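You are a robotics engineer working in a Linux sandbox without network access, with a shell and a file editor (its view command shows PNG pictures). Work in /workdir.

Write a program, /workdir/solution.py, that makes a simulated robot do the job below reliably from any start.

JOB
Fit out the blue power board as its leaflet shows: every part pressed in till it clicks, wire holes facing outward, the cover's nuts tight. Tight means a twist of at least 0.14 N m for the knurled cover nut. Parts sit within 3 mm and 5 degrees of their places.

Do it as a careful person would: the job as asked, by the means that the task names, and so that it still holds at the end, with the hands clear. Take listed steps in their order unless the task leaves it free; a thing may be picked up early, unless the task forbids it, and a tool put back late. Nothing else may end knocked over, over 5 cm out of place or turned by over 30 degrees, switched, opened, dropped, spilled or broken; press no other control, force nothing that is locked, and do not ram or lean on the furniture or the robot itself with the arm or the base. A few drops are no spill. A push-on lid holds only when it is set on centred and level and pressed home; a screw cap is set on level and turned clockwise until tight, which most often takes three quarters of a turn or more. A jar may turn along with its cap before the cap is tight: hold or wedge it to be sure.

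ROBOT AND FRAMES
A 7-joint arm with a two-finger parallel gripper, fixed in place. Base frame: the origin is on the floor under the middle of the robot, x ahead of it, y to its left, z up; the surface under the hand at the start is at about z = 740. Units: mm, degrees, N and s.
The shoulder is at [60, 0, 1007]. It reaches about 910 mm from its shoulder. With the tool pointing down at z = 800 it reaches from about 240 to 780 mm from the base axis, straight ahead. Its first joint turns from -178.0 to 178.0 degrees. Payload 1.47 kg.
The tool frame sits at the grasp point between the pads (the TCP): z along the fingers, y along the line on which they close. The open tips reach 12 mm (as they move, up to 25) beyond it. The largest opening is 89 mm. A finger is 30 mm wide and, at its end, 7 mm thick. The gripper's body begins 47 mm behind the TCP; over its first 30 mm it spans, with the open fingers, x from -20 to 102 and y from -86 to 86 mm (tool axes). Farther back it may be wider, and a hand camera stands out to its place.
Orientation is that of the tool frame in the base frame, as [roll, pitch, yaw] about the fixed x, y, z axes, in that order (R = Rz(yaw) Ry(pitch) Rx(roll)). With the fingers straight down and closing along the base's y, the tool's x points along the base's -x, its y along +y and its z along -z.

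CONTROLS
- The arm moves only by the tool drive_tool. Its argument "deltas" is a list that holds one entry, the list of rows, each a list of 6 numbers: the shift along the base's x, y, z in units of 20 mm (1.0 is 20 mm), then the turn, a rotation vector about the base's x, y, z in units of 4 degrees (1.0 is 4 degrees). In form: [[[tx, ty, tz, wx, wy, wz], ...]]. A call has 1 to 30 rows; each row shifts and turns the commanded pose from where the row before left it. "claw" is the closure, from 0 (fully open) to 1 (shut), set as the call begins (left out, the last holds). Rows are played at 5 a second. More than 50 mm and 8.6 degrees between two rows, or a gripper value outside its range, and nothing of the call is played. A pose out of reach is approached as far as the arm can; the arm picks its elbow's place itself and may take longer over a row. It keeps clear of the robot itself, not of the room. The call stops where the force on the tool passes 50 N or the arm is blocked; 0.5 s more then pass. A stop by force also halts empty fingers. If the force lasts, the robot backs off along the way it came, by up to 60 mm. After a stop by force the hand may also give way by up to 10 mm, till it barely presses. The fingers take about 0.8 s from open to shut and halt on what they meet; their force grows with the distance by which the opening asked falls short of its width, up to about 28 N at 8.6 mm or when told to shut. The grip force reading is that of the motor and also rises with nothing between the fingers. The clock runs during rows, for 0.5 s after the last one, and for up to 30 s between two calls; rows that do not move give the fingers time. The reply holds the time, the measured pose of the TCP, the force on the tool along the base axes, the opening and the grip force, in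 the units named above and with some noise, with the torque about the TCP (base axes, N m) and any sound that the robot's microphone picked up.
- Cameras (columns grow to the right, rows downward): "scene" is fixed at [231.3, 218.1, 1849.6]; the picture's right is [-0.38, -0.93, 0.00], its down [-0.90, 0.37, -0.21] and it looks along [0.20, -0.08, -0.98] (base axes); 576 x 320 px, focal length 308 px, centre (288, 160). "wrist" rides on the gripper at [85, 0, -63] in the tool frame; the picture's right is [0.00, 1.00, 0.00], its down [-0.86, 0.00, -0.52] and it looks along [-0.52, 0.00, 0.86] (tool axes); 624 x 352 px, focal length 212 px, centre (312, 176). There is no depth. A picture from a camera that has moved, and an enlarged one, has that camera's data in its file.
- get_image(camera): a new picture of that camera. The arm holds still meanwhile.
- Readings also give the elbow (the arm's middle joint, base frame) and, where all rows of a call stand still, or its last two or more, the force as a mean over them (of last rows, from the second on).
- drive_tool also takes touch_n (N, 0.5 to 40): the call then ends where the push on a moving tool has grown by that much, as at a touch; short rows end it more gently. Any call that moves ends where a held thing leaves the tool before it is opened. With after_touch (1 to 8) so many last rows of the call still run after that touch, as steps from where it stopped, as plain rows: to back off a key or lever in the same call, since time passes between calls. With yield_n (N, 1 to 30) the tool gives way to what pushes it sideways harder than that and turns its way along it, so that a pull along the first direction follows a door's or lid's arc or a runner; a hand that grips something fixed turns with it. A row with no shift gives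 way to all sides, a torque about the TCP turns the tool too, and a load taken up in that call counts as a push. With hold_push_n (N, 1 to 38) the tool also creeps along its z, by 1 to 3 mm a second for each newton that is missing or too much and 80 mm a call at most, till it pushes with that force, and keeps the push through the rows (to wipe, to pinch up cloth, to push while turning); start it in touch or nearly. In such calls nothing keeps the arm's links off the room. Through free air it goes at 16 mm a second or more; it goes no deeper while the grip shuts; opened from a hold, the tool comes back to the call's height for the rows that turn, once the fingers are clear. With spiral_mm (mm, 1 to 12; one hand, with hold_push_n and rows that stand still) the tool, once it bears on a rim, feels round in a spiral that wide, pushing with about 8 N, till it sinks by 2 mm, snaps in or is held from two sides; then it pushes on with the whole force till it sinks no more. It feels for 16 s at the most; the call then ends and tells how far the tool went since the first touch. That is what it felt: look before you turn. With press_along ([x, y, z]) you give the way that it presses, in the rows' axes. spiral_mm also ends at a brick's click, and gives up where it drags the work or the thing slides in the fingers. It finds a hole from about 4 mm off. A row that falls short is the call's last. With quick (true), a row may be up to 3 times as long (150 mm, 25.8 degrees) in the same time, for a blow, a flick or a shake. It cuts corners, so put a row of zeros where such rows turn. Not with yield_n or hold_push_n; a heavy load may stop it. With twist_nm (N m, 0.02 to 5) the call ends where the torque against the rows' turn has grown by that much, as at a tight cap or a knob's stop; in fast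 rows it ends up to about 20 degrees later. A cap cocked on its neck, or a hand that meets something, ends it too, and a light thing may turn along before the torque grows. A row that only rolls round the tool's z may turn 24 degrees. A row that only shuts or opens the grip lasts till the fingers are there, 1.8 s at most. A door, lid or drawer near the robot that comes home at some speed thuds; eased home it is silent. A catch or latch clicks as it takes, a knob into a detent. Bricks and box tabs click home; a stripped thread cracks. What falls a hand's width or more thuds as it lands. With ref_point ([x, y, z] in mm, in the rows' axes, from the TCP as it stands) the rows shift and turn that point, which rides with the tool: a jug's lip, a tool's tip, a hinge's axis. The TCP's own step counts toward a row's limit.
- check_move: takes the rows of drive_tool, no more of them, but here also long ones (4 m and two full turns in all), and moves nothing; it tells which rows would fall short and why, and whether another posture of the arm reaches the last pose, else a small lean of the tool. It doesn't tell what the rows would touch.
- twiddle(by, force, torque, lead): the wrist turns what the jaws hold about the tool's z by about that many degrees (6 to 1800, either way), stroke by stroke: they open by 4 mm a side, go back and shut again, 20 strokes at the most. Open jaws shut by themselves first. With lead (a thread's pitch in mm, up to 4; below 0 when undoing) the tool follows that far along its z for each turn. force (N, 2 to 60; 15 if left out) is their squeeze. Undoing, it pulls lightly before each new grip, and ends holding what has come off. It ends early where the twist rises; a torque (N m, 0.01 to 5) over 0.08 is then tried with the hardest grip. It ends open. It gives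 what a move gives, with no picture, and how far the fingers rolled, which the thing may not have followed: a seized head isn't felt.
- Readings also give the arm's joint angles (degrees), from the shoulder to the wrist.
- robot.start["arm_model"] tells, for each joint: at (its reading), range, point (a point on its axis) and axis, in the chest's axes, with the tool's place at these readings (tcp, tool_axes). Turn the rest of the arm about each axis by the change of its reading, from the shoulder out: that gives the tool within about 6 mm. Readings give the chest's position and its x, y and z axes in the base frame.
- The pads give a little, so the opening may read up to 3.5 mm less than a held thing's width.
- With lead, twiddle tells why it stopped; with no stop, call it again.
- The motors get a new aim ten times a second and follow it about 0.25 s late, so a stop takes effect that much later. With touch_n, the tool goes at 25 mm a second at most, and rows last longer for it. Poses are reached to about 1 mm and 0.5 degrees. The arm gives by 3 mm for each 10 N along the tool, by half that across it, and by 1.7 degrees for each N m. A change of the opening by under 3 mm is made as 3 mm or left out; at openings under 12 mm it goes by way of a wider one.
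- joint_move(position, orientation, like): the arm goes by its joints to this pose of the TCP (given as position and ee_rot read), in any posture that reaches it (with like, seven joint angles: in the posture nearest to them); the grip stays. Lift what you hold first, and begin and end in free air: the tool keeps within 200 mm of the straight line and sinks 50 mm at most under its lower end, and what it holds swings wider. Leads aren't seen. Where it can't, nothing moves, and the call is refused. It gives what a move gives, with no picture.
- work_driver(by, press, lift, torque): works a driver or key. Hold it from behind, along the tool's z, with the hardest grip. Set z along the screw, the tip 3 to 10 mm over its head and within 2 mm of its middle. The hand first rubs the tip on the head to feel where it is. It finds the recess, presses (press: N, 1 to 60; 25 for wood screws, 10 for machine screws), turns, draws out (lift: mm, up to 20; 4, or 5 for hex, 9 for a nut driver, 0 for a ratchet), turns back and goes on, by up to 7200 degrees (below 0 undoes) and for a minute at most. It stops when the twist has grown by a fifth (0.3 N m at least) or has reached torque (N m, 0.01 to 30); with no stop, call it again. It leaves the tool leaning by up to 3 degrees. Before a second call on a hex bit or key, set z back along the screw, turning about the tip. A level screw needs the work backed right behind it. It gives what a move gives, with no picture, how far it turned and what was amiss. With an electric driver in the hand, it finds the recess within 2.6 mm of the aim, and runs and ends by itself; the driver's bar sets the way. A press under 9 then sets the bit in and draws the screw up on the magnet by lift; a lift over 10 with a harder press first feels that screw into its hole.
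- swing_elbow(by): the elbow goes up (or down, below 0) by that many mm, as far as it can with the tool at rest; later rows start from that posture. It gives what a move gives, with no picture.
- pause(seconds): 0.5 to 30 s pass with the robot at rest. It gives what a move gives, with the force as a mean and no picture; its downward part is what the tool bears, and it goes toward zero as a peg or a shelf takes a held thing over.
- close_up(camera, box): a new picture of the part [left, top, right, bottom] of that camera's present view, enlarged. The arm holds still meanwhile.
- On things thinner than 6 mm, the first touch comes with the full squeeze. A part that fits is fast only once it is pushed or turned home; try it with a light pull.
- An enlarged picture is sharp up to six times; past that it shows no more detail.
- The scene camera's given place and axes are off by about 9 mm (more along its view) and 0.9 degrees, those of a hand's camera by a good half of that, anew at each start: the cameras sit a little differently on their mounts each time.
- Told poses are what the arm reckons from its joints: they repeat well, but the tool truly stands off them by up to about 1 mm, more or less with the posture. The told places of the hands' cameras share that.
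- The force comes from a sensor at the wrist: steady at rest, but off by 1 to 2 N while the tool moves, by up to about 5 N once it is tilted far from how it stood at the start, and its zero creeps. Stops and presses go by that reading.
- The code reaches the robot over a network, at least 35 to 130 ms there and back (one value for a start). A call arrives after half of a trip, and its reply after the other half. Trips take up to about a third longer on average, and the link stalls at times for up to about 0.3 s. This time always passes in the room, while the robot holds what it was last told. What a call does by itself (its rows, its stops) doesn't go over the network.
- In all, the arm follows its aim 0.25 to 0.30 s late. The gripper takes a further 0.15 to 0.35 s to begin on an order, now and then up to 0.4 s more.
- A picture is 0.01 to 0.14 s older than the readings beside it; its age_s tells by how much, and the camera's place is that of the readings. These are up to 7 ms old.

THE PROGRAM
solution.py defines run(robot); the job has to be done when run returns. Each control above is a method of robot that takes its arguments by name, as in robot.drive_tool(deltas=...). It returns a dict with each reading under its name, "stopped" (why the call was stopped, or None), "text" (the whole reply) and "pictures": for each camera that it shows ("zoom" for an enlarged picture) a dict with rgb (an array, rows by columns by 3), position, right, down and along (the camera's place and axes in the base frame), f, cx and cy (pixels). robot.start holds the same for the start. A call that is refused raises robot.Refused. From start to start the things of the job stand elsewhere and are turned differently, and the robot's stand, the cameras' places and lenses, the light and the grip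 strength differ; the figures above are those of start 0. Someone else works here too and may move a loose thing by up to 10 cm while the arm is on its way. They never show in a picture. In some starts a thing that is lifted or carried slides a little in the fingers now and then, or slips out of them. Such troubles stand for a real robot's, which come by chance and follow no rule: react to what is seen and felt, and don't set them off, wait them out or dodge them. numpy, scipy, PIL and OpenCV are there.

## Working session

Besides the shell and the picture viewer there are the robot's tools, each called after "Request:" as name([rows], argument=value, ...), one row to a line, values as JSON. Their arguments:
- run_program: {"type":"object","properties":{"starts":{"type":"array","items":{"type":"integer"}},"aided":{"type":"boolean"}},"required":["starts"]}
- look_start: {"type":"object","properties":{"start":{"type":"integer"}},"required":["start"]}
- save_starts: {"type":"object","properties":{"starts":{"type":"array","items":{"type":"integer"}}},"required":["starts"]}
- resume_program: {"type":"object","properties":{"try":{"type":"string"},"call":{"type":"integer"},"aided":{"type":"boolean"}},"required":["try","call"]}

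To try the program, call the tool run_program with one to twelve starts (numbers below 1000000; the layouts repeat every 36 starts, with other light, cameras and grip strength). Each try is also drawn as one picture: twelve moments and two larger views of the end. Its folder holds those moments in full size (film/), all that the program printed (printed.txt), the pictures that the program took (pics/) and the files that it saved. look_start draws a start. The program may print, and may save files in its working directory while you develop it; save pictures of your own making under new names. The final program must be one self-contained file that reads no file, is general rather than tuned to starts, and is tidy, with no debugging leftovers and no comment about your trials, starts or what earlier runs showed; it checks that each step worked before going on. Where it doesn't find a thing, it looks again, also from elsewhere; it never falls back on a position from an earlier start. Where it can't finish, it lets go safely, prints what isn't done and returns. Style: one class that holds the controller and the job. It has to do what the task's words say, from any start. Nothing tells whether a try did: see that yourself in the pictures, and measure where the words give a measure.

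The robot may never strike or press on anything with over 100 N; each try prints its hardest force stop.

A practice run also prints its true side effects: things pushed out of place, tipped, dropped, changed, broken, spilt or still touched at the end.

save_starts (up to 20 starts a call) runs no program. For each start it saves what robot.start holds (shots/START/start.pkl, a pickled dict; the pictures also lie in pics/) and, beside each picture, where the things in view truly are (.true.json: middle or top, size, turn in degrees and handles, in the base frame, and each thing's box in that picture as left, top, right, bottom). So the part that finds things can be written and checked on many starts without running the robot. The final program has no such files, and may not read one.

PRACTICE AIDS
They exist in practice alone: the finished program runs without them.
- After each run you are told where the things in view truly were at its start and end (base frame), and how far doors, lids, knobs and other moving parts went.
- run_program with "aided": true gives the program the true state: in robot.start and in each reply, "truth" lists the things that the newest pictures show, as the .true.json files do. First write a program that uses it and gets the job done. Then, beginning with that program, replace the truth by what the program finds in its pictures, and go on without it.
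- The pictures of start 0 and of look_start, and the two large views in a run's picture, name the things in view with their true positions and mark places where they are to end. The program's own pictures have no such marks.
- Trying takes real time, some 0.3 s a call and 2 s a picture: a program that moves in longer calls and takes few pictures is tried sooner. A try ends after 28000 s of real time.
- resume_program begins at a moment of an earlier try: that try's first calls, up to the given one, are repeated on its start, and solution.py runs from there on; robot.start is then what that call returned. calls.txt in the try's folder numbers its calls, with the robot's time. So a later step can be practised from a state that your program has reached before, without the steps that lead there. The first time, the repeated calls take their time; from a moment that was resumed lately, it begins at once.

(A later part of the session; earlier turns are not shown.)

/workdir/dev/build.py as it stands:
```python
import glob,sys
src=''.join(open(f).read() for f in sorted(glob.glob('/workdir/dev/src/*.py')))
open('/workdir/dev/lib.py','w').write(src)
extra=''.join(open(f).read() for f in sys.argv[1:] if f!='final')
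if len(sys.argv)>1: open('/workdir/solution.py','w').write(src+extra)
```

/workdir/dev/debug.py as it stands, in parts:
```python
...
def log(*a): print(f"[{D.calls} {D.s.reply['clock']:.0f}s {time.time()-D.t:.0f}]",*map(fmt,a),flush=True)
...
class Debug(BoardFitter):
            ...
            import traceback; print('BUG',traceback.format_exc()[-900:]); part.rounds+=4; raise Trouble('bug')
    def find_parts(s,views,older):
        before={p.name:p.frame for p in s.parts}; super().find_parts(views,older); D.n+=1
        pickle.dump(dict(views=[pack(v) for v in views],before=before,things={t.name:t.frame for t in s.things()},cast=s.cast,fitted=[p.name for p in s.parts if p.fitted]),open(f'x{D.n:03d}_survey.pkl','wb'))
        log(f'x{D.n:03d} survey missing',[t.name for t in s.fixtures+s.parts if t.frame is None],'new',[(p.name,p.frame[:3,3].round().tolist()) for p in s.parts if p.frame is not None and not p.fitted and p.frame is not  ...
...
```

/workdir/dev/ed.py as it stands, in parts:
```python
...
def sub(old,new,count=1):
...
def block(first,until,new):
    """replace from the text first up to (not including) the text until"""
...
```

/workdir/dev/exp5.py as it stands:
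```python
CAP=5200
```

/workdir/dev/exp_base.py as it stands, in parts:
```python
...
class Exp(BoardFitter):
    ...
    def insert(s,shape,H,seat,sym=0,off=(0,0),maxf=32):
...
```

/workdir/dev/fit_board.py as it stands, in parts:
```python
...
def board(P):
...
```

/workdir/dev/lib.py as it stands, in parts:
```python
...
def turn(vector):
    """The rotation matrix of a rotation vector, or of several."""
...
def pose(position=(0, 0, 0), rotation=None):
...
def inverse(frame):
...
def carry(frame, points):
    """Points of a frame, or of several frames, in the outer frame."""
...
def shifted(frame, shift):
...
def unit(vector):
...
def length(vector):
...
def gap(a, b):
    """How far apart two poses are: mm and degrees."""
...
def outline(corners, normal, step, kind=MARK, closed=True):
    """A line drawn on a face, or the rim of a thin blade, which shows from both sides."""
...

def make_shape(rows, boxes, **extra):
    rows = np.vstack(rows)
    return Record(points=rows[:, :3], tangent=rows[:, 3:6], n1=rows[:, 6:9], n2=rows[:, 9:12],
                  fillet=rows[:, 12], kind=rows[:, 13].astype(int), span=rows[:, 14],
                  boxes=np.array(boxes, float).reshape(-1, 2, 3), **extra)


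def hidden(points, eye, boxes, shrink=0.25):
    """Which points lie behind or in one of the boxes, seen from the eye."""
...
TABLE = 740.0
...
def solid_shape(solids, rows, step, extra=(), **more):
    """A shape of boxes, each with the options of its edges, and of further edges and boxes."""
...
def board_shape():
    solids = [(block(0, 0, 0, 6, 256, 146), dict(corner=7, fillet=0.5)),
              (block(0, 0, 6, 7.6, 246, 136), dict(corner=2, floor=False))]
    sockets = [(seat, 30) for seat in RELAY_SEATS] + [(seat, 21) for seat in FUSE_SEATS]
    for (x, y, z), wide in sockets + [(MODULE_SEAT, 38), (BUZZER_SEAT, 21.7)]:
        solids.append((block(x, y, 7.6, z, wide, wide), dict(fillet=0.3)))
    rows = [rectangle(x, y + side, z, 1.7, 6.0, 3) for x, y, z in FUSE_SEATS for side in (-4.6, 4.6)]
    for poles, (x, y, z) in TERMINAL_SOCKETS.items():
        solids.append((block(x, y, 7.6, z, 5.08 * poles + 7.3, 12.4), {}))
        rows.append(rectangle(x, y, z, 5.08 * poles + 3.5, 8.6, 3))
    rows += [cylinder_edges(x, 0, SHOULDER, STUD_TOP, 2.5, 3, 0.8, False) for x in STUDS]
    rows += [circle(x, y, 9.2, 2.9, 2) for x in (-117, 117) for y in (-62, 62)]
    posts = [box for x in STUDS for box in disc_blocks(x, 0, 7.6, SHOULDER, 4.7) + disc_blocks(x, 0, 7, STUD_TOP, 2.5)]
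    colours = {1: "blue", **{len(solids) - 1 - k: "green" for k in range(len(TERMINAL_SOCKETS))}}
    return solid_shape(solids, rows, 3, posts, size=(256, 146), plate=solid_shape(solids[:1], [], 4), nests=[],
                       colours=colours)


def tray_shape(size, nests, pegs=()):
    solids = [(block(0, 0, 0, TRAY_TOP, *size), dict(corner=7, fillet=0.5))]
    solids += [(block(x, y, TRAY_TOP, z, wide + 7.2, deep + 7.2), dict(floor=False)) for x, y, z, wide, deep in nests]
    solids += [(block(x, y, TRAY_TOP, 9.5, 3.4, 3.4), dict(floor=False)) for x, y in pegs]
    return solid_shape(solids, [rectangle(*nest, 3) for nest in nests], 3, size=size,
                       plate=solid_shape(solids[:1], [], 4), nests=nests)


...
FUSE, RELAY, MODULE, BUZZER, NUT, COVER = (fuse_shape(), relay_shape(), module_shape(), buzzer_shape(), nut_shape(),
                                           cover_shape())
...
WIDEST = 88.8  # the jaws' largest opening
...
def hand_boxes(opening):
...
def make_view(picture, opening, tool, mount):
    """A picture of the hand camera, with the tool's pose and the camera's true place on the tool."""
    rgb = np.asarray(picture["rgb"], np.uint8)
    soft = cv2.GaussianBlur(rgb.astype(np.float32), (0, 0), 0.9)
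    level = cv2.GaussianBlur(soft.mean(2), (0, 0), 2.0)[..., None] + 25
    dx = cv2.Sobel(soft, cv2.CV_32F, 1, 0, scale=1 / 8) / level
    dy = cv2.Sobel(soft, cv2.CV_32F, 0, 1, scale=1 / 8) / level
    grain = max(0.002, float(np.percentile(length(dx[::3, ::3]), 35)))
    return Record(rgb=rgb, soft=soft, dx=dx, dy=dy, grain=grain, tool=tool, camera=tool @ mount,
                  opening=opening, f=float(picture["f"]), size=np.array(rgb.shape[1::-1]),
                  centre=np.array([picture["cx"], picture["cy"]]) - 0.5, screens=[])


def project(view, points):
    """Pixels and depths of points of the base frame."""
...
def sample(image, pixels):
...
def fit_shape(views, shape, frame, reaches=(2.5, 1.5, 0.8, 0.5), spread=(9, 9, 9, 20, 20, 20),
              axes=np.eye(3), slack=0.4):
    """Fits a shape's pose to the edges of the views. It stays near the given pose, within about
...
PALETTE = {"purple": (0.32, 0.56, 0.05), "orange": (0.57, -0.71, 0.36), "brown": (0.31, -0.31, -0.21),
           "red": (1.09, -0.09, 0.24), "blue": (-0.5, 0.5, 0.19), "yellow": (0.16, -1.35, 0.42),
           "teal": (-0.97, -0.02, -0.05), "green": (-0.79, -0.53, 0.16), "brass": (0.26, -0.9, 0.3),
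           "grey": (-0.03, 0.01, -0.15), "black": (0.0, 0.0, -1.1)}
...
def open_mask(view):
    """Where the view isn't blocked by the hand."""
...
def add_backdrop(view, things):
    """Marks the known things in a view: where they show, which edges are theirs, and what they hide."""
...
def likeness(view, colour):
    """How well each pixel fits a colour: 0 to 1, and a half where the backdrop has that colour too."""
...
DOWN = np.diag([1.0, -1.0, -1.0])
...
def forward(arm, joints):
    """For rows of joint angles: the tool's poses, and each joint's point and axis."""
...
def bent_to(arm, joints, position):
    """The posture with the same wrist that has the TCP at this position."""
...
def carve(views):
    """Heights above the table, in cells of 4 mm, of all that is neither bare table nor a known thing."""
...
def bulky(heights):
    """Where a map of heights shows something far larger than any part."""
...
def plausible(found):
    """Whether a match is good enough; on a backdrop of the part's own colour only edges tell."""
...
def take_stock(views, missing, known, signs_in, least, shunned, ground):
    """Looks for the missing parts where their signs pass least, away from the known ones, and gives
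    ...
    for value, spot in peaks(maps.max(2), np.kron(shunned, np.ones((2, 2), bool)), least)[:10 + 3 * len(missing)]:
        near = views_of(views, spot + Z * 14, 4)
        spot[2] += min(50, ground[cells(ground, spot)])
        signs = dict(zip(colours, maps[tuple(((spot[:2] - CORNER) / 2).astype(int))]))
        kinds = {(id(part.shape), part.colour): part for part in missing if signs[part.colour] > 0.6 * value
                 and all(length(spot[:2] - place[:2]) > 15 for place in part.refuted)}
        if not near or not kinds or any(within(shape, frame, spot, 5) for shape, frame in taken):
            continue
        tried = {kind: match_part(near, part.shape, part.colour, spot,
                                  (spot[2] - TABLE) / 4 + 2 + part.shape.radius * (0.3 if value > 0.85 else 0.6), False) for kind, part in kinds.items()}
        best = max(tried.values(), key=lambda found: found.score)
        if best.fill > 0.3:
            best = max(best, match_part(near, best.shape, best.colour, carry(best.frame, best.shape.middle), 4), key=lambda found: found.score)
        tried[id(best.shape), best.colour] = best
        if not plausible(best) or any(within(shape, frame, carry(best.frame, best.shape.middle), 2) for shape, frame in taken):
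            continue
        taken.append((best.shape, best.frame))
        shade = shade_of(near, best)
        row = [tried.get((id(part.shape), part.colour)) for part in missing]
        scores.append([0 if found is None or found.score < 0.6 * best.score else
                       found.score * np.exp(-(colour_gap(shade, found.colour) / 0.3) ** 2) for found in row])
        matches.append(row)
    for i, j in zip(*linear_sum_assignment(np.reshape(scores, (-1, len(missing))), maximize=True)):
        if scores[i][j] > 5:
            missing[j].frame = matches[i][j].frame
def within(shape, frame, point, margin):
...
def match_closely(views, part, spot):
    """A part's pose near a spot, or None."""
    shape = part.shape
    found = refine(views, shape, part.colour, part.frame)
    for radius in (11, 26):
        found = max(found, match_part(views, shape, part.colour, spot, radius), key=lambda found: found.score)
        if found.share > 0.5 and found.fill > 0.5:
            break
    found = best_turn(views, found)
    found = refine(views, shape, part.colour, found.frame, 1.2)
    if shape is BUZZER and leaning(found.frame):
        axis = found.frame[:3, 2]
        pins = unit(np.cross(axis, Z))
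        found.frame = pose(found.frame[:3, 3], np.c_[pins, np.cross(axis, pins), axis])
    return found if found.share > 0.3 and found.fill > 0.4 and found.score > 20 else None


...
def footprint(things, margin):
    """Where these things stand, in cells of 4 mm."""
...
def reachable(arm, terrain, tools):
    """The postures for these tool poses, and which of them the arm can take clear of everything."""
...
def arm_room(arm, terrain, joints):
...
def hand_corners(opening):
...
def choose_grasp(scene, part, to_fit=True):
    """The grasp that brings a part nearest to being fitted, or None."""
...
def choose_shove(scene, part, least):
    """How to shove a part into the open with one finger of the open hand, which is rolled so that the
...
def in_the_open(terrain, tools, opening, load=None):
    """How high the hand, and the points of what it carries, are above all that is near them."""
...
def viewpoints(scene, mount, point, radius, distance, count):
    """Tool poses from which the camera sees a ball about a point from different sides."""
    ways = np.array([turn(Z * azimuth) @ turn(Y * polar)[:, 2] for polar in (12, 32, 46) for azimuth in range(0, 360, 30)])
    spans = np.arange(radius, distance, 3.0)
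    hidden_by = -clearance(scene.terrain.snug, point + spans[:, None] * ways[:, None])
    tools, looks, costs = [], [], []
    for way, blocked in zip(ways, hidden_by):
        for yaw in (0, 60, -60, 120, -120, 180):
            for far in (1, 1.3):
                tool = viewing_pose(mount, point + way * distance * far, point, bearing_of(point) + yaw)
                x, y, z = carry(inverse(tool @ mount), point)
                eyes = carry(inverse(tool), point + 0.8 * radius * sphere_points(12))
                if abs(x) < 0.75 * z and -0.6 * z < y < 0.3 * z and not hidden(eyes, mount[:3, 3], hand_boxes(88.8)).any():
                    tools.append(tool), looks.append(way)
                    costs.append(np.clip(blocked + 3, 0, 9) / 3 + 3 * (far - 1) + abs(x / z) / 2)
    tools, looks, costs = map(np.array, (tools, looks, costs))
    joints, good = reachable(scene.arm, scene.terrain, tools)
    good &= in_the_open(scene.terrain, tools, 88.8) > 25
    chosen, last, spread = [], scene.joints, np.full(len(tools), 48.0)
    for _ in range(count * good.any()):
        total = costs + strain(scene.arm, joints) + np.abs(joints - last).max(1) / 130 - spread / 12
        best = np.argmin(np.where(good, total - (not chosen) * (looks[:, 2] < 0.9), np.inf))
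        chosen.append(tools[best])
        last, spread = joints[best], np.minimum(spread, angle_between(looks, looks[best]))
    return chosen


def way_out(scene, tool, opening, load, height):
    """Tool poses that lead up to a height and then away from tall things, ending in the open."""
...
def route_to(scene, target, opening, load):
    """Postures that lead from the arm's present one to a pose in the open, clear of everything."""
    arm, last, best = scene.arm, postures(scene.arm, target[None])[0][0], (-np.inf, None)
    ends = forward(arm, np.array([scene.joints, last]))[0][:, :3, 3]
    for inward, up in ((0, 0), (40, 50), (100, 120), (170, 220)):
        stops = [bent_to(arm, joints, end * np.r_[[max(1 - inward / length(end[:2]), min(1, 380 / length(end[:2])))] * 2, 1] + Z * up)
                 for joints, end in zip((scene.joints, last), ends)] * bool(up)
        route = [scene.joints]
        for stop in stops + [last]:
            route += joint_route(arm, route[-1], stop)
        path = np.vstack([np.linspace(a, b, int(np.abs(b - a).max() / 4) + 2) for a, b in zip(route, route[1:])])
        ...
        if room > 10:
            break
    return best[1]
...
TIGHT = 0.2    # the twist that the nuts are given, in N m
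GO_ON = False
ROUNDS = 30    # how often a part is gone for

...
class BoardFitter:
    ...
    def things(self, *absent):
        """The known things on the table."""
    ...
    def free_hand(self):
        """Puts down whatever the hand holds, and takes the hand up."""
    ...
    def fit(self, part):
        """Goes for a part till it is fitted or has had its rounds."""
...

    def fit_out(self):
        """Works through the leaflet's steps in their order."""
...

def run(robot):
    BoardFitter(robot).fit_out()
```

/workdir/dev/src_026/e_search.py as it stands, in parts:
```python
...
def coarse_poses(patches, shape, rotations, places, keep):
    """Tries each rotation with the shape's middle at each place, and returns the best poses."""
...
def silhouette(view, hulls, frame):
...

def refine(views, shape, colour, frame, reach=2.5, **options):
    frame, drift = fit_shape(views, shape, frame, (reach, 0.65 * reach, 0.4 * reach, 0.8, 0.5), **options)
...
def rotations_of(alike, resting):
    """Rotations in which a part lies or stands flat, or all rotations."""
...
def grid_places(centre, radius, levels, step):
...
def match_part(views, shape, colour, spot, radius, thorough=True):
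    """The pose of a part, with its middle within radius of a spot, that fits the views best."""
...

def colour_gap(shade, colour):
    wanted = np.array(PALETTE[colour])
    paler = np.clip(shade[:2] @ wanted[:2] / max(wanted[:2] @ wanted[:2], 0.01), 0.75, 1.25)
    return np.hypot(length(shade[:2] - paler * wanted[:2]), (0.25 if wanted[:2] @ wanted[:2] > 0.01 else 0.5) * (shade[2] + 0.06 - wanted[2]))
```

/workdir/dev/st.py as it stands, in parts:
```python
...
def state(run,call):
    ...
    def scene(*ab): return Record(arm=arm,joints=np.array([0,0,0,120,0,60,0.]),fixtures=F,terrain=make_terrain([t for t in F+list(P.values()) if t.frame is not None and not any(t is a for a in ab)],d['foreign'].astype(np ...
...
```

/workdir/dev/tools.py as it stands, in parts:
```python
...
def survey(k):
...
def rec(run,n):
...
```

```bash
cd /workdir; bash dev/lg.sh 026 | cut -c1-220; for d in runs/026*; do tail -2 $d/calls.txt | cut -c1-150; grep -c . $d/calls.txt; done; nproc; free -g
```

```text
#### /workdir/runs/026_start41
 <x001 >
80 purple fuse: L11 F6*
166 orange fuse: F11*
215 brown fuse: L11 F9 L13 F9 L15 F9.*
492 red fuse: L12 F9.*
605 blue fuse: L11 F10*
692 yellow fuse: F6*
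741 cover: F1.
787 left nut: {it isn't where it was seen} <x079 new [[left nut [609 -205 749]] [right nut [400 -166 740]] [black relay [571 258 773]] [grey relay [795 -1> F2...ttTT {it isn't tight on the cover} F2 {it slipped out of th
2379 right nut: <x136 missing [left nut] > F2 {the board isn't where it was} {the board isn't where it was seen} <x142 new [[left nut [339 342 785]]]> {the board isn't where it was seen} <x143 > {the board isn't where it
#### /workdir/runs/026_start47
 <x001 >
69 purple fuse: L14 F7*
166 orange fuse: L13 F9.*
281 brown fuse: L11 F10.*
403 red fuse: L11 F9.*
534 blue fuse: L13 F9.*
654 yellow fuse: L46 F6 REF*
752 cover: F1.
802 left nut: F2.ttTT
871 right nut: F2.ttTT
946 black relay: L10 F4*
1034 grey relay: S7 F1*
1124 yellow relay: S6 F1*
1218 teal relay: F3*
1272 buzzer: S5 F2*
1360 module: F1*
1407 6 pole terminal: L10 F6*
1500 2 pole terminal: L10 F4*
1598 4 pole terminal: F6.*
1659 3 pole terminal: L10 F6*
1749 5 pole terminal: F6* {The board is fitted out.} ('1796', '2934', '4114')
#### /workdir/runs/026_start56
 <x001 missing [orange fuse] >
77 purple fuse: F7*
122 orange fuse: <x008 new [[orange fuse [693 -198 747]] [cover [373 42 740]] [6 pole terminal [761 -310 749]]]> L72 D L49 D L11 F9.*
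339 brown fuse: L11 F10.*
461 red fuse: F10.*
544 blue fuse: L11 F10*
631 yellow fuse: L16 F6*
713 cover: F1.
764 left nut: F2.ttTT
836 right nut: F2 F2.ttTT
946 black relay: F1*
992 grey relay: S9 F1*
1083 yellow relay: S7 F1 {it slipped out of the fingers} <x108 new [[yellow relay [408 328 754]] [buzzer [454 335 745]]]> S8 F1*
1288 teal relay: F3.*
1357 buzzer: F2*
1404 module: F1*
1452 6 pole terminal: L10 {it doesn't look as it did} {it isn't where it was seen} <x141 new [[6 pole terminal [780 -362 750]]]> L12 F6. L15 F6*
1729 2 pole terminal: F4*
1777 4 pole terminal: L10 F6.....*
1934 3 pole terminal: L10 F6*
2019 5 pole terminal: L10 F5* {The board is fitted out.} ('2109', '3127', '4425')
#### /workdir/runs/026_start60
 <x001 >
71 purple fuse: L17 F6*
165 orange fuse: L11 F9.*
300 brown fuse: L12 F9.*
429 red fuse: L11 F9.*
562 blue fuse: L54 D L49 D L36 {the jaws didn't get it} L34 D L36 {the jaws didn't get it} {it isn't where it was seen} <x055 new [[blue fuse [641 -229 741]] [cover [724 138 740]]]> L12 F9.*
870 yellow fuse: L11 F6*
966 cover: F1..
1027 left nut: NOGRASP {the jaws can't get at it} NOGRASP {the jaws can't get at it} NOGRASP {the jaws can't get at it} NOGRASP {the jaws can't get at it} NOGRASP {the jaws can't get at it} NOGRASP {the jaws can't get at
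1391 right nut: F2.ttTT {it isn't tight on the cover} F2 {it slipped out of the fingers} <x124 new [[right nut [606 50 778]]]> F2 {it slipped out of the fingers} <x128 missing [right nut] > <x129 missing [right nut] new 
1812 black relay: L10 F4 {the board isn't where it was} {the board isn't where it was seen} <x143 new [[right nut [517 -170 790]]]> {the board isn't where it was seen} <x144 > {the board isn't where it was seen} <x145 > 
3019 3996.3 s joint_move
3020 3996.4 s close_up
3020
1797 2936.8 s drive_tool
1798 2937.7 s drive_tool
1798
2111 3129.4 s drive_tool
2112 3130.2 s drive_tool
2112
2653 4018.9 s joint_move
2654 4019.0 s close_up
2654
2
               total        used        free      shared  buff/cache   available
Mem:               3           0           3           0           0           3
Swap:              0           0           0
```

```bash
cd /workdir; for d in runs/02[0-6]*; do echo "$d: $(grep -c '==' $d/printed.txt) rounds; $(grep 'slipped' $d/printed.txt | sed 's/: it slipped out of the fingers//' | tr '\n' ',')"; done; grep -h -B3 "slipped out" runs/02[034]*/printed.txt runs/026_start56/printed.txt | cut -c1-170 | head -70
```

```text
runs/020_start14: 120 rounds; 
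runs/020_start27: 133 rounds; purple fuse,orange fuse,right nut,buzzer,
runs/020_start28: 150 rounds; brown fuse,right nut,right nut,teal relay,
runs/020_start3: 99 rounds; 
runs/021_start0: 0 rounds; 
runs/022_start0: 0 rounds; 
runs/023_start12: 12 rounds; 
runs/023_start14: 15 rounds; 
runs/023_start27: 13 rounds; 
runs/023_start3: 14 rounds; 
runs/024_start12: 49 rounds; cover,2 pole terminal,
runs/024_start14: 47 rounds; red fuse,
runs/024_start27: 48 rounds; 2 pole terminal,
runs/024_start3: 34 rounds; 
runs/025_start12: 0 rounds; 
runs/026_start41: 45 rounds; left nut,left nut,While freeing the hand,
runs/026_start47: 37 rounds; 
runs/026_start56: 42 rounds; yellow relay,
runs/026_start60: 76 rounds; right nut,right nut,
[251 356s 379] x018 board [0.8 -1 0.3] [0 0 -0.1] 0.74
[258 364s 386]   touch True [0.1 0.2 7.9] [0 -0.1 -0.3]
[262 368s 390]   ! drive_tool [] stopped in row 3: the held thing left the tool; the commanded pose is now the measured one [550.5 69.6 790.3]  
purple fuse: it slipped out of the fingers
--
[1743 2427s 2485]   touch False [-0.4 -1.1 -0.3] [0.8 -0.2 0.7]
[1744 2429s 2488]   shut 6.1 [1 0.2 1.5]
[1746 2430s 2491]   ! drive_tool [] stopped in row 2: the held thing left the tool; the commanded pose is now the measured one [592.3 -216.8 828.6]  
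orange fuse: it slipped out of the fingers
--
[2346 3414s 3746]   shut 21.6 [0.3 -0.5 -0.2]
[2349 3417s 3750] x227 held [-0.3 0 0.7] [-0.3 -0.6 -0.1] 0.85
[2351 3418s 3754]   ! joint_move [] the held thing left the tool; the commanded pose is now the measured one [528.4 -111.8 846.5]  
right nut: it slipped out of the fingers
--
[3074 4536s 5276]   shut 24.1 [0.7 -0.1 -0.1]
[3077 4538s 5281] x291 held [-0.2 0 0.6] [-0.1 -1.7 0] 0.69
[3078 4538s 5282]   ! drive_tool [] stopped in row 2: the held thing left the tool; the commanded pose is now the measured one [708 280.4 843.9]  
buzzer: it slipped out of the fingers
--
[1267 1806s 2022]   shut 18.8 [-0.4 -1 0.4]
[1270 1809s 2026] x116 held [-0.1 -0.2 0.7] [-0.3 -1.3 0.2] 0.79
[1272 1811s 2031]   ! joint_move [] the held thing left the tool; the commanded pose is now the measured one [459.5 -420 859]  
brown fuse: it slipped out of the fingers
--
[1938 3003s 4197]   touch False [-0 -0.3 0.2] [-0.3 -1 0.8]
[1939 3005s 4202]   shut 21.5 [-0.4 -1.1 1.1]
[1941 3006s 4211]   ! drive_tool [] stopped in row 2: the held thing left the tool; the commanded pose is now the measured one [537.7 -164.7 851.1]  
right nut: it slipped out of the fingers
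--
[2146 3273s 4527]   touch False [-0.9 -0 -0.1] [-0.6 -1.4 0.9]
[2147 3275s 4531]   shut 21.5 [-0.3 -1.5 1]
[2149 3276s 4539]   ! drive_tool [] stopped in row 2: the held thing left the tool; the commanded pose is now the measured one [536.6 -171.2 852.8]  
right nut: it slipped out of the fingers
--
[4263 6008s 9308]   shut 28.4 [0.8 -1.3 0.9]
[4266 6010s 9312] x379 held [-0.4 -0.1 1.7] [0.5 2.1 -1.3] 0.56
[4268 6012s 9316]   ! joint_move [] the held thing left the tool; the commanded pose is now the measured one [545.5 63.2 864.2]  
teal relay: it slipped out of the fingers
--
[1045 1425s 1519]   shut 33.9 [0.2 0.1 0.2]
[1049 1427s 1522] x077 held [0.1 -0.3 0] [-0.2 0 0.2] 0.27
[1050 1427s 1523]   ! drive_tool [] stopped in row 1: the held thing left the tool; the commanded pose is now the measured one [672.9 144.9 818.3]  
cover: it slipped out of the fingers
--
[1763 2720s 3062]   shut 15 [-0.4 0.5 -0.4]
[1766 2722s 3065] x146 held [0.4 0.3 0.4] [0 -0 0.1] 0.55
[1768 2723s 3068]   ! joint_move [] the held thing left the tool; the commanded pose is now the measured one [479.5 -29.7 848.7]  
2 pole terminal: it slipped out of the fingers
--
[397 540s 672]   push 10.0:4 10.0:7 10.0:10 9.4:13 no snap 9.5 [-0.4 1.3 2.6]
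[399 541s 674] x032 held [-0.1 -0 -0.1] [-0.1 0 0] 0.45
[406 548s 683]   touch True [-0.2 1.4 10.7] [-0.2 0 0] zero [0.3 -0.4 0.3] 
red fuse: it slipped out of the fingers
--
[1769 2878s 3169] x156 held [-2.4 0 1.1] [0 0 -0] 0.27
[1771 2880s 3171] REFUSED joint_move it found no way there; nothing moved
[1772 2880s 3173]   ! drive_tool [] stopped in row 5: the held thing left the tool; the commanded pose is now the measured one [720.3 -49.2 847.3]  
2 pole terminal: it slipped out of the fingers
--
[1151 1904s 2714]   shut 27.9 [-0 0.1 0.3]
[1154 1906s 2718] x107 held [-0.5 -0.1 0.9] [0.3 0.1 -0.4] 0.8
[1156 1907s 2721]   ! joint_move [] the held thing left the tool; the commanded pose is now the measured one [445.8 271.6 860.7]  
yellow relay: it slipped out of the fingers
```

```bash
cd /workdir/dev; cp -r src src_026b; awk 'length>120{print FILENAME":"FNR": "length}' src/*.py | wc -l; awk 'length>120{print FILENAME":"FNR": "$0}' src/*.py; grep -n hasattr src/*.py | cut -c1-120; cat ed.py
```

```text
24
src/c_models.py:50:     return np.array([(x, y, z) for x in np.array(box)[:, 0] for y in np.array(box)[:, 1] for z in np.array(box)[:, 2]], float)
src/c_models.py:96:     tip = outline([(a * (long / 2 - 1.9), 2 + b * 2.55, -7.9) for a, b in ((-1, -1), (1, -1), (1, 1), (-1, 1))], -Z, 1.5)
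src/e_search.py:130:             area += np.sum(likeness(view, shape.metal)[silhouette(view, shape.blades, shifted(frame, shift)) & ~body] - 0.4)
src/e_search.py:168:     frames = coarse_poses(patches, shape, rotations_of(shape.alike, True), grid_places(centre, radius, levels, 2 * cell), 7)
src/e_search.py:174:         best = max([best] + [refine(views, shape, colour, frame, 2.5 * cell) for frame in frames], key=lambda found: found.score)
src/e_search.py:199:             shades.append(np.r_[np.median(view.chroma[mask], 0), np.log(np.median(view.colour[mask].max(1)) / view.light)])
src/e_search.py:206:     return np.hypot(length(shade[:2] - paler * wanted[:2]), (0.25 if wanted[:2] @ wanted[:2] > 0.01 else 0.5) * (shade[2] + 0.06 - wanted[2]))
src/g_world.py:23:         seen = (depth > 20) & ((pixels > 2) & (pixels < view.size - 3)).all(-1) & (sample(open_mask(view).astype(np.uint8), pixels) > 0)
src/g_world.py:77:         way = unit(project(view, points[good] + shape.tangent[index[good]] @ frame[:3, :3].T)[0] - project(view, points[good])[0])
src/g_world.py:178:     return found.score > 25 and found.fill > 0.38 and found.share > (0.2 if vivid else 0.3 if 0.62 < found.fill < 0.9 else 0.38)
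src/g_world.py:197:                                   (spot[2] - TABLE) / 4 + 2 + part.shape.radius * (0.3 if value > 0.85 else 0.6), False) for kind, part in kinds.items()}
src/g_world.py:200:             best = max(best, match_part(near, best.shape, best.colour, carry(best.frame, best.shape.middle), 4), key=lambda found: found.score)
src/g_world.py:202:         if not plausible(best) or any(within(shape, frame, carry(best.frame, best.shape.middle), 2) for shape, frame in taken):
src/g_x_match.py:137:     fits = [fit_shape([view], shape, shifted(seat, Z * up), (2, 1.5, 1, 0.7, 0.5), (0.3, 0.3, 4, 2, 2, 2))[0] for up in (0, 3, 6)]
src/h_plan.py:157:             room = (corners @ way - 2.5 * (corners[:, 2] < -20)).min() - held[:, :3, 3] @ way - (shape.corners @ up).min()
src/h_plan.py:384:             costs = 1.5 * (6 - bite) - 3 * np.abs(along @ hands)[:, 1] + np.abs(edges[fitting]) / 10 + back / 8 - worth / 3
src/h_plan.py:412:     ways = np.array([turn(Z * azimuth) @ turn(Y * polar)[:, 2] for polar in (12, 32, 46) for azimuth in range(0, 360, 30)])
src/h_plan.py:422:                 if abs(x) < 0.75 * z and -0.6 * z < y < 0.3 * z and not hidden(eyes, mount[:3, 3], hand_boxes(88.8)).any():
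src/h_plan.py:439:     above = shifted(tool, Z * max(0, TABLE + height - carry(tool, np.vstack([hand_corners(round(opening)), load]))[:, 2].min()))
src/h_plan.py:442:     room = np.minimum(in_the_open(scene.terrain, tries, opening, load) - 15, 0) - 99 * ~reachable(scene.arm, scene.terrain, tries)[1]
src/h_plan.py:451:         stops = [bent_to(arm, joints, end * np.r_[[max(1 - inward / length(end[:2]), min(1, 380 / length(end[:2])))] * 2, 1] + Z * up)
src/h_plan.py:457:         room = min(in_the_open(scene.terrain, forward(arm, path)[0], opening, load).min(), arm_room(arm, scene.terrain, path).min() + 20)
src/m_control.py:126:             curve = forward(self.arm, np.linspace(self.joints, joints, int(np.abs(joints - self.joints).max() / 2) + 3))[0]
src/m_control.py:609:         near = sorted((other for other in self.parts if other is not part and other.frame is not None and not other.fitted),
src/d_w_colour.py:52:    if not hasattr(view, "open"):
src/e_search.py:8:    if not hasattr(view, "ridge"):
src/e_search.py:55:    if not hasattr(shape, "aspects"):
src/h_plan.py:5:    if not hasattr(shape, "skin"):
src/h_plan.py:8:        if hasattr(shape, "plate"):
import glob
def sub(old,new,count=1):
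    hits=[f for f in glob.glob('/workdir/dev/src/*.py')+['/workdir/dev/debug.py'] if old in open(f).read()]
    assert len(hits)==1 and (count==0 or open(hits[0]).read().count(old)==count),(old[:70],hits,[open(h).read().count(old) for h in hits])
    s=open(hits[0]).read(); open(hits[0],'w').write(s.replace(old,new))
def block(first,until,new):
    """replace from the text first up to (not including) the text until"""
    hits=[f for f in glob.glob('/workdir/dev/src/*.py')+['/workdir/dev/debug.py'] if first in open(f).read()]
    assert len(hits)==1,(first,hits); s=open(hits[0]).read(); assert s.count(first)==1,first
    a=s.index(first); b=len(s) if until is None else s.index(until,a+len(first)); open(hits[0],'w').write(s[:a]+new+s[b:])
```

```bash
cat > /tmp/e.py <<'E'
import sys; sys.path.insert(0,'/workdir/dev')
from ed import *
sub('''    return np.array([(x, y, z) for x in np.array(box)[:, 0] for y in np.array(box)[:, 1] for z in np.array(box)[:, 2]], float)''',
    '''    return np.array(list(product(*np.transpose(box))), float)''')
sub('''    tip = outline([(a * (long / 2 - 1.9), 2 + b * 2.55, -7.9) for a, b in ((-1, -1), (1, -1), (1, 1), (-1, 1))], -Z, 1.5)
''','''    signs = (-1, -1), (1, -1), (1, 1), (-1, 1)
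    tip = outline([(a * (long / 2 - 1.9), 2 + b * 2.55, -7.9) for a, b in signs], -Z, 1.5)
''')
sub('''            area += np.sum(likeness(view, shape.metal)[silhouette(view, shape.blades, shifted(frame, shift)) & ~body] - 0.4)
''','''            blades = silhouette(view, shape.blades, shifted(frame, shift)) & ~body
            area += np.sum(likeness(view, shape.metal)[blades] - 0.4)
''')
sub('''    frames = coarse_poses(patches, shape, rotations_of(shape.alike, True), grid_places(centre, radius, levels, 2 * cell), 7)
    best = max((refine(views, shape, colour, frame, 2.5 * cell) for frame in frames), key=lambda found: found.score)
''','''    places = grid_places(centre, radius, levels, 2 * cell)
    frames = coarse_poses(patches, shape, rotations_of(shape.alike, True), places, 7)
    best = best_of(*(refine(views, shape, colour, frame, 2.5 * cell) for frame in frames))
''')
sub('''        best = max([best] + [refine(views, shape, colour, frame, 2.5 * cell) for frame in frames], key=lambda found: found.score)
''','''        best = best_of(best, *(refine(views, shape, colour, frame, 2.5 * cell) for frame in frames))
''')
sub('''def refine(views, shape''','''def best_of(*matches):
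    return max(matches, key=lambda found: found.score)


def refine(views, shape''')
sub('''            shades.append(np.r_[np.median(view.chroma[mask], 0), np.log(np.median(view.colour[mask].max(1)) / view.light)])
''','''            brightness = np.log(np.median(view.colour[mask].max(1)) / view.light)
            shades.append(np.r_[np.median(view.chroma[mask], 0), brightness])
''')
block('def colour_gap(shade, colour):',None,'''def colour_gap(shade, colour):
    """How far a shade is from a colour of the palette; brightness tells most about the greys."""
    wanted = np.array(PALETTE[colour])
    depth = wanted[:2] @ wanted[:2]
    paler = np.clip(shade[:2] @ wanted[:2] / max(depth, 0.01), 0.75, 1.25)
    brighter = shade[2] + 0.06 - wanted[2]
    return np.hypot(length(shade[:2] - paler * wanted[:2]), (0.25 if depth > 0.01 else 0.5) * brighter)


''')
sub('''        seen = (depth > 20) & ((pixels > 2) & (pixels < view.size - 3)).all(-1) & (sample(open_mask(view).astype(np.uint8), pixels) > 0)
''','''        seen = (depth > 20) & ((pixels > 2) & (pixels < view.size - 3)).all(-1)
        seen &= sample(open_mask(view).astype(np.uint8), pixels) > 0
''')
sub('''        way = unit(project(view, points[good] + shape.tangent[index[good]] @ frame[:3, :3].T)[0] - project(view, points[good])[0])
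''','''        ahead = points[good] + shape.tangent[index[good]] @ frame[:3, :3].T
        way = unit(project(view, ahead)[0] - project(view, points[good])[0])
''')
sub('''    return found.score > 25 and found.fill > 0.38 and found.share > (0.2 if vivid else 0.3 if 0.62 < found.fill < 0.9 else 0.38)
''','''    least = 0.2 if vivid else 0.3 if 0.62 < found.fill < 0.9 else 0.38
    return found.score > 25 and found.fill > 0.38 and found.share > least
''')
block('''        tried = {kind: match_part(near''','''        taken.append((best.shape''','''        slack, share = (spot[2] - TABLE) / 4 + 2, 0.3 if value > 0.85 else 0.6
        tried = {kind: match_part(near, part.shape, part.colour, spot, slack + share * part.shape.radius, False)
                 for kind, part in kinds.items()}
        best = best_of(*tried.values())
        if best.fill > 0.3:
            best = best_of(best, match_part(near, best.shape, best.colour, carry(best.frame, best.shape.middle), 4))
        tried[id(best.shape), best.colour] = best
        middle = carry(best.frame, best.shape.middle)
        if not plausible(best) or any(within(shape, frame, middle, 2) for shape, frame in taken):
            continue
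''')
sub('''        found = max(found, match_part(views, shape, part.colour, spot, radius), key=lambda found: found.score)
''','''        found = best_of(found, match_part(views, shape, part.colour, spot, radius))
''')
sub('''    fits = [fit_shape([view], shape, shifted(seat, Z * up), (2, 1.5, 1, 0.7, 0.5), (0.3, 0.3, 4, 2, 2, 2))[0] for up in (0, 3, 6)]
''','''    fits = [fit_shape([view], shape, shifted(seat, Z * up), (2, 1.5, 1, 0.7, 0.5), (0.3, 0.3, 4, 2, 2, 2))[0]
            for up in (0, 3, 6)]
''')
sub('''            room = (corners @ way - 2.5 * (corners[:, 2] < -20)).min() - held[:, :3, 3] @ way - (shape.corners @ up).min()
''','''            underside = held[:, :3, 3] @ way + (shape.corners @ up).min()
            room = (corners @ way - 2.5 * (corners[:, 2] < -20)).min() - underside
''')
sub('''            costs = 1.5 * (6 - bite) - 3 * np.abs(along @ hands)[:, 1] + np.abs(edges[fitting]) / 10 + back / 8 - worth / 3
''','''            costs = (1.5 * (6 - bite) - 3 * np.abs(along @ hands)[:, 1] + np.abs(edges[fitting]) / 10
                     + back / 8 - worth / 3)
''')
sub('''    ways = np.array([turn(Z * azimuth) @ turn(Y * polar)[:, 2] for polar in (12, 32, 46) for azimuth in range(0, 360, 30)])
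''','''    ways = np.array([turn(Z * azimuth) @ turn(Y * polar)[:, 2]
                     for polar in (12, 32, 46) for azimuth in range(0, 360, 30)])
''')
sub('''                if abs(x) < 0.75 * z and -0.6 * z < y < 0.3 * z and not hidden(eyes, mount[:3, 3], hand_boxes(88.8)).any():
                    tools.append(tool), looks.append(way)
''','''                framed = abs(x) < 0.75 * z and -0.6 * z < y < 0.3 * z
                if framed and not hidden(ball, mount[:3, 3], hand_boxes(WIDEST)).any():
                    tools.append(tool)
                    looks.append(way)
''')
sub('''                eyes = carry(inverse(tool), point + 0.8''','''                ball = carry(inverse(tool), point + 0.8''')
sub('in_the_open(scene.terrain, tools, 88.8)','in_the_open(scene.terrain, tools, WIDEST)')
sub('''    above = shifted(tool, Z * max(0, TABLE + height - carry(tool, np.vstack([hand_corners(round(opening)), load]))[:, 2].min()))
''','''    lowest = carry(tool, np.vstack([hand_corners(round(opening)), load]))[:, 2].min()
    above = shifted(tool, Z * max(0, TABLE + height - lowest))
''')
sub('''    room = np.minimum(in_the_open(scene.terrain, tries, opening, load) - 15, 0) - 99 * ~reachable(scene.arm, scene.terrain, tries)[1]
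    return [above, tries[np.argmax(room)]]
''','''    room = np.minimum(in_the_open(scene.terrain, tries, opening, load) - 15, 0)
    return [above, tries[np.argmax(room - 99 * ~reachable(scene.arm, scene.terrain, tries)[1])]]
''')
sub('''    for inward, up in ((0, 0), (40, 50), (100, 120), (170, 220)):
        stops = [bent_to(arm, joints, end * np.r_[[max(1 - inward / length(end[:2]), min(1, 380 / length(end[:2])))] * 2, 1] + Z * up)
                 for joints, end in zip((scene.joints, last), ends)] * bool(up)
''','''    reaches = length(ends[:, :2])
    for inward, up in ((0, 0), (40, 50), (100, 120), (170, 220)):
        shares = np.maximum(reaches - inward, np.minimum(reaches, 380)) / reaches
        stops = [bent_to(arm, joints, end * (share, share, 1) + Z * up)
                 for joints, end, share in zip((scene.joints, last), ends, shares) if up]
''')
sub('''        room = min(in_the_open(scene.terrain, forward(arm, path)[0], opening, load).min(), arm_room(arm, scene.terrain, path).min() + 20)
''','''        room = min(in_the_open(scene.terrain, forward(arm, path)[0], opening, load).min(),
                   arm_room(arm, scene.terrain, path).min() + 20)
''')
sub('''            curve = forward(self.arm, np.linspace(self.joints, joints, int(np.abs(joints - self.joints).max() / 2) + 3))[0]
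''','''            count = int(np.abs(joints - self.joints).max() / 2) + 3
            curve = forward(self.arm, np.linspace(self.joints, joints, count))[0]
''')
sub('''        near = sorted((other for other in self.parts if other is not part and other.frame is not None and not other.fitted),
                      key=lambda other: gap(other.frame, part.frame)[0])
        for other in near[:3]:
''','''        loose = [other for other in self.parts if other is not part and other.frame is not None and not other.fitted]
        for other in sorted(loose, key=lambda other: gap(other.frame, part.frame)[0])[:3]:
''')
# caches
sub('if not hasattr(view, "open"):','if view.open is None:')
sub('if not hasattr(view, "ridge"):','if view.ridge is None:')
sub('if not hasattr(shape, "aspects"):','if shape.aspects is None:')
sub('if not hasattr(shape, "skin"):','if shape.skin is None:')
sub('if hasattr(shape, "plate"):','if shape.plate:')
sub('''- 0.5, screens=[])''','''- 0.5, screens=[], open=None, ridge=None)''')
sub('def make_shape(rows, boxes, **extra):','def make_shape(rows, boxes, plate=None, **extra):')
sub('''boxes=np.array(boxes, float).reshape(-1, 2, 3), **extra)''','''boxes=np.array(boxes, float).reshape(-1, 2, 3), plate=plate, skin=None, aspects=None, **extra)''')
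sub('''size=(256, 146), plate=solid_shape(solids[:1], [], 4), nests=[],
                       colours=colours)''','''size=(256, 146), plate=solid_shape(solids[:1], [], 4), colours=colours)''')
sub('''plate=solid_shape(solids[:1], [], 4), nests=nests)''','''plate=solid_shape(solids[:1], [], 4))''')
# steps
sub('GO_ON = False\n','')
block('''    def fit_out(self):''','''def run(robot):
    BoardFitter''','''    def do_step(self, parts):
        """Fits the parts of one of the leaflet's steps, and tells whether all of them are in."""
        # The leaning hand needs the next socket empty, and its wrist is freer facing away from the base.
        inward = parts[0].shape is FUSE and self.board.frame[:2, 0] @ unit(self.board.frame[:2, 3]) < -0.5
        for part in parts[::-1] if inward else parts:
            self.fit(part)
        return all(part.fitted for part in parts)

    def fit_out(self):
        """Works through the leaflet's steps in their order."""
        for aside in (0, 9, -9):
            try:
                if self.stale:
                    self.survey(aside)
            except (Trouble, self.robot.Refused) as trouble:
                print(f"While looking over the table: {trouble}")
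        for parts in self.steps:
            if self.board.frame is None or not self.do_step(parts):
                break
        self.free_hand()
        left = [part.name for part in self.parts if not part.fitted]
        print("Not fitted: " + ", ".join(left) if left else "The board is fitted out.")


''')
sub('''    def find_parts(s,views,older):''','''    def do_step(s,parts): return super().do_step(parts) or GO_ON
    def find_parts(s,views,older):''')
E
cd /workdir/dev; grep -n "nests" src/*.py | cut -c1-140; python3 /tmp/e.py && python3 build.py && awk 'length>120' src/*.py; tail -c 200 src/e_search.py; grep -n "nests\|def rec\|make_view" tools.py st.py sim.py p.py| head
```

```text
src/c_models.py:37:    return solid_shape(solids, rows, 3, posts, size=(256, 146), plate=solid_shape(solids[:1], [], 4), nests=[],
src/c_models.py:41:def tray_shape(size, nests, pegs=()):
src/c_models.py:43:    solids += [(block(x, y, TRAY_TOP, z, wide + 7.2, deep + 7.2), dict(floor=False)) for x, y, z, wide, deep in nests]
src/c_models.py:45:    return solid_shape(solids, [rectangle(*nest, 3) for nest in nests], 3, size=size,
src/c_models.py:46:                       plate=solid_shape(solids[:1], [], 4), nests=nests)
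e[:2] @ wanted[:2] / max(depth, 0.01), 0.75, 1.25)
    brighter = shade[2] + 0.06 - wanted[2]
    return np.hypot(length(shade[:2] - paler * wanted[:2]), (0.25 if depth > 0.01 else 0.5) * brighter)


tools.py:53:    p=pickle.load(open(path,'rb'))['pic']; return make_view(p,opening,camera_pose(p)@inverse(MOUNT),mount)
tools.py:55:    v=make_view(dict(rgb=cv2.imdecode(p['png'],1),f=p['f'],cx=p['centre'][0]+.5,cy=p['centre'][1]+.5),p['opening'],p['tool'],inverse(p['tool'])@p['camera']); return v
tools.py:59:def rec(run,n):
tools.py:62:        v=make_view(dict(rgb=cv2.imdecode(p['png'],1)[...,::-1],f=p['f'],cx=p['centre'][0]+.5,cy=p['centre'][1]+.5),p['opening'],p['tool'],inverse(p['tool'])@p['camera'])
```

```bash
cd /workdir/dev; cat st.py; sed -n 50,75p tools.py; ls ../runs/026_start56 | head -40 | tr '\n' ' '
```

```text
from tools import *
def state(run,call):
    d=pickle.load(open(glob.glob(f'/workdir/runs/{run}*/s{call:04d}.pkl')[0],'rb')); P={p.name:p for s in job_parts() for p in s}
    F=[Record(name=n,shape=sh,frame=d['frames'][n],colour=None) for n,sh in (("board", BOARD), ("small tray", SMALL_TRAY), ("relay tray", RELAY_TRAY))]
    for p in P.values(): p.frame=d['frames'][p.name]; p.fitted=p.name in d['fitted']
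    arm=arm_record({**pickle.load(open('/workdir/shots/0/start.pkl','rb')),**{k:v for k,v in d['start'].items() if k!='pictures'}})
    def scene(*ab): return Record(arm=arm,joints=np.array([0,0,0,120,0,60,0.]),fixtures=F,terrain=make_terrain([t for t in F+list(P.values()) if t.frame is not None and not any(t is a for a in ab)],d['foreign'].astype(np.float32)))
    return P,scene,d
    return mount
MOUNT = pose((85.49, 0, -63.24), np.c_[Y, (-0.8556, 0, -0.5177), (-0.5177, 0, 0.8556)])
def load(path,mount,opening=88.8):
    p=pickle.load(open(path,'rb'))['pic']; return make_view(p,opening,camera_pose(p)@inverse(MOUNT),mount)
def unpack(p):
    v=make_view(dict(rgb=cv2.imdecode(p['png'],1),f=p['f'],cx=p['centre'][0]+.5,cy=p['centre'][1]+.5),p['opening'],p['tool'],inverse(p['tool'])@p['camera']); return v
def survey(k):
    d=pickle.load(open(sorted(glob.glob(f'/workdir/runs/*_start{k}/survey.pkl'))[-1],'rb')); d['views']=[unpack(p) for p in d['views']]; d['calib']=[unpack(p) for p in d.get('calib',[])]; return Record(**d)
def gam(i,g=1.6): return (255*(np.clip(i,0,255)/255.)**(1/g)).astype(np.uint8)
def rec(run,n):
    f=sorted(glob.glob(f'/workdir/runs/{run}*/x{n:03d}_*.pkl'))[0]; d=pickle.load(open(f,'rb')); V=[]
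    for p in d['views']:
        v=make_view(dict(rgb=cv2.imdecode(p['png'],1)[...,::-1],f=p['f'],cx=p['centre'][0]+.5,cy=p['centre'][1]+.5),p['opening'],p['tool'],inverse(p['tool'])@p['camera'])
        V.append(add_colours(v,*d['cast']))
    d['views']=V; return Record(**d)
def crop(v,pt,r,size=200,img=None):
    px,dp=project(v,np.asarray(pt,float)); z=size/2/(r*v.f/dp); M=np.c_[np.eye(2)*z,size/2-z*px]
    return cv2.warpAffine(gam(v.rgb,1.3) if img is None else img,M,(size,size),flags=cv2.INTER_CUBIC)
calls.txt film film.png pics printed.txt s0077.pkl s0122.pkl s0186.pkl s0213.pkl s0256.pkl s0310.pkl s0339.pkl s0379.pkl s0436.pkl s0461.pkl s0518.pkl s0544.pkl s0579.pkl s0631.pkl s0667.pkl s0713.pkl s0764.pkl s0836.pkl s0876.pkl s0946.pkl s0992.pkl s1035.pkl s1083.pkl s1126.pkl s1156.pkl s1240.pkl s1288.pkl s1357.pkl s1404.pkl s1452.pkl s1473.pkl s1485.pkl s1568.pkl s1628.pkl s1684.pkl 
```

```bash
cd /workdir/dev; export OMP_NUM_THREADS=1 OPENBLAS_NUM_THREADS=1; cat > /tmp/reg.py <<'E'
import sys; sys.path.insert(0,'/workdir/dev')
from st import *
np.set_printoptions(suppress=True,precision=3,linewidth=200)
P,scene,d=state('026_start56',186)
for n in ('orange fuse','6 pole terminal','grey relay'):
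    g=choose_grasp(scene(P[n]),P[n]); print(n,g.cost,g.tool[:3,3])
p=choose_shove(scene(P['orange fuse']),P['orange fuse'],3); print(p and (p.way,p.tool[:3,3]))
s=scene(); print([t[:3,3] for t in viewpoints(s,d['mount'],np.array([700,-200,750.]),12,185,3)])
print(route_to(s,pose((700,300,800),DOWN),88.8,np.zeros((0,3)))); print(way_out(s,pose((800,-100,770),DOWN),88.8,np.zeros((0,3)),75)[1][:3,3])
r=rec('026_start56',8); F=s.fixtures
for f in F: f.frame=r.things[f.name]
for v in r.views: add_backdrop(v,F)
miss=[P[n] for n in ('orange fuse','6 pole terminal','grey relay','left nut')]
for p in miss: p.frame=None
h=carve(r.views); take_stock(r.views,miss,[],signs_of,0.85,bulky(h)|footprint(F[:1],0),np.zeros(h.shape)); print([None if p.frame is None else p.frame[:3,3] for p in miss])
E
cat src_026b/*.py > lib.py; python3 /tmp/reg.py > /tmp/o1; python3 build.py; time python3 /tmp/reg.py > /tmp/o2; diff /tmp/o1 /tmp/o2 && echo same; cat /tmp/o2
```

```text
same
orange fuse 37.69945255740831 [ 732.982 -164.452  768.174]
6 pole terminal 6.195650898728751 [ 734.628 -295.172  767.52 ]
grey relay 7.969613566956782 [697.133  58.527 776.807]
None
[array([ 679.582, -202.897,  847.037]), array([685.704, -93.581, 814.267]), array([ 642.864, -131.111,  828.138])]
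[array([15.176, 30.553,  0.   , 89.766,  0.004, 64.361, 12.562]), array([25.121, 61.937,  0.001, 49.314,  0.007, 68.723, 25.125])]
[664.849 -63.473 827.109]
[array([ 693.429, -197.82 ,  746.727]), array([ 761.648, -311.198,  746.657]), array([360.174, 256.626, 762.312]), array([ 735.23 , -205.814,  740.019])]
real	0m13.006s
user	0m12.702s
sys	0m0.316s
```

```bash
cd /workdir/dev; python3 build.py debug.py exp5.py; cp -r src src_027; python3 -c "import ast;ast.parse(open('/workdir/solution.py').read())"
```

```text
(no output)
```

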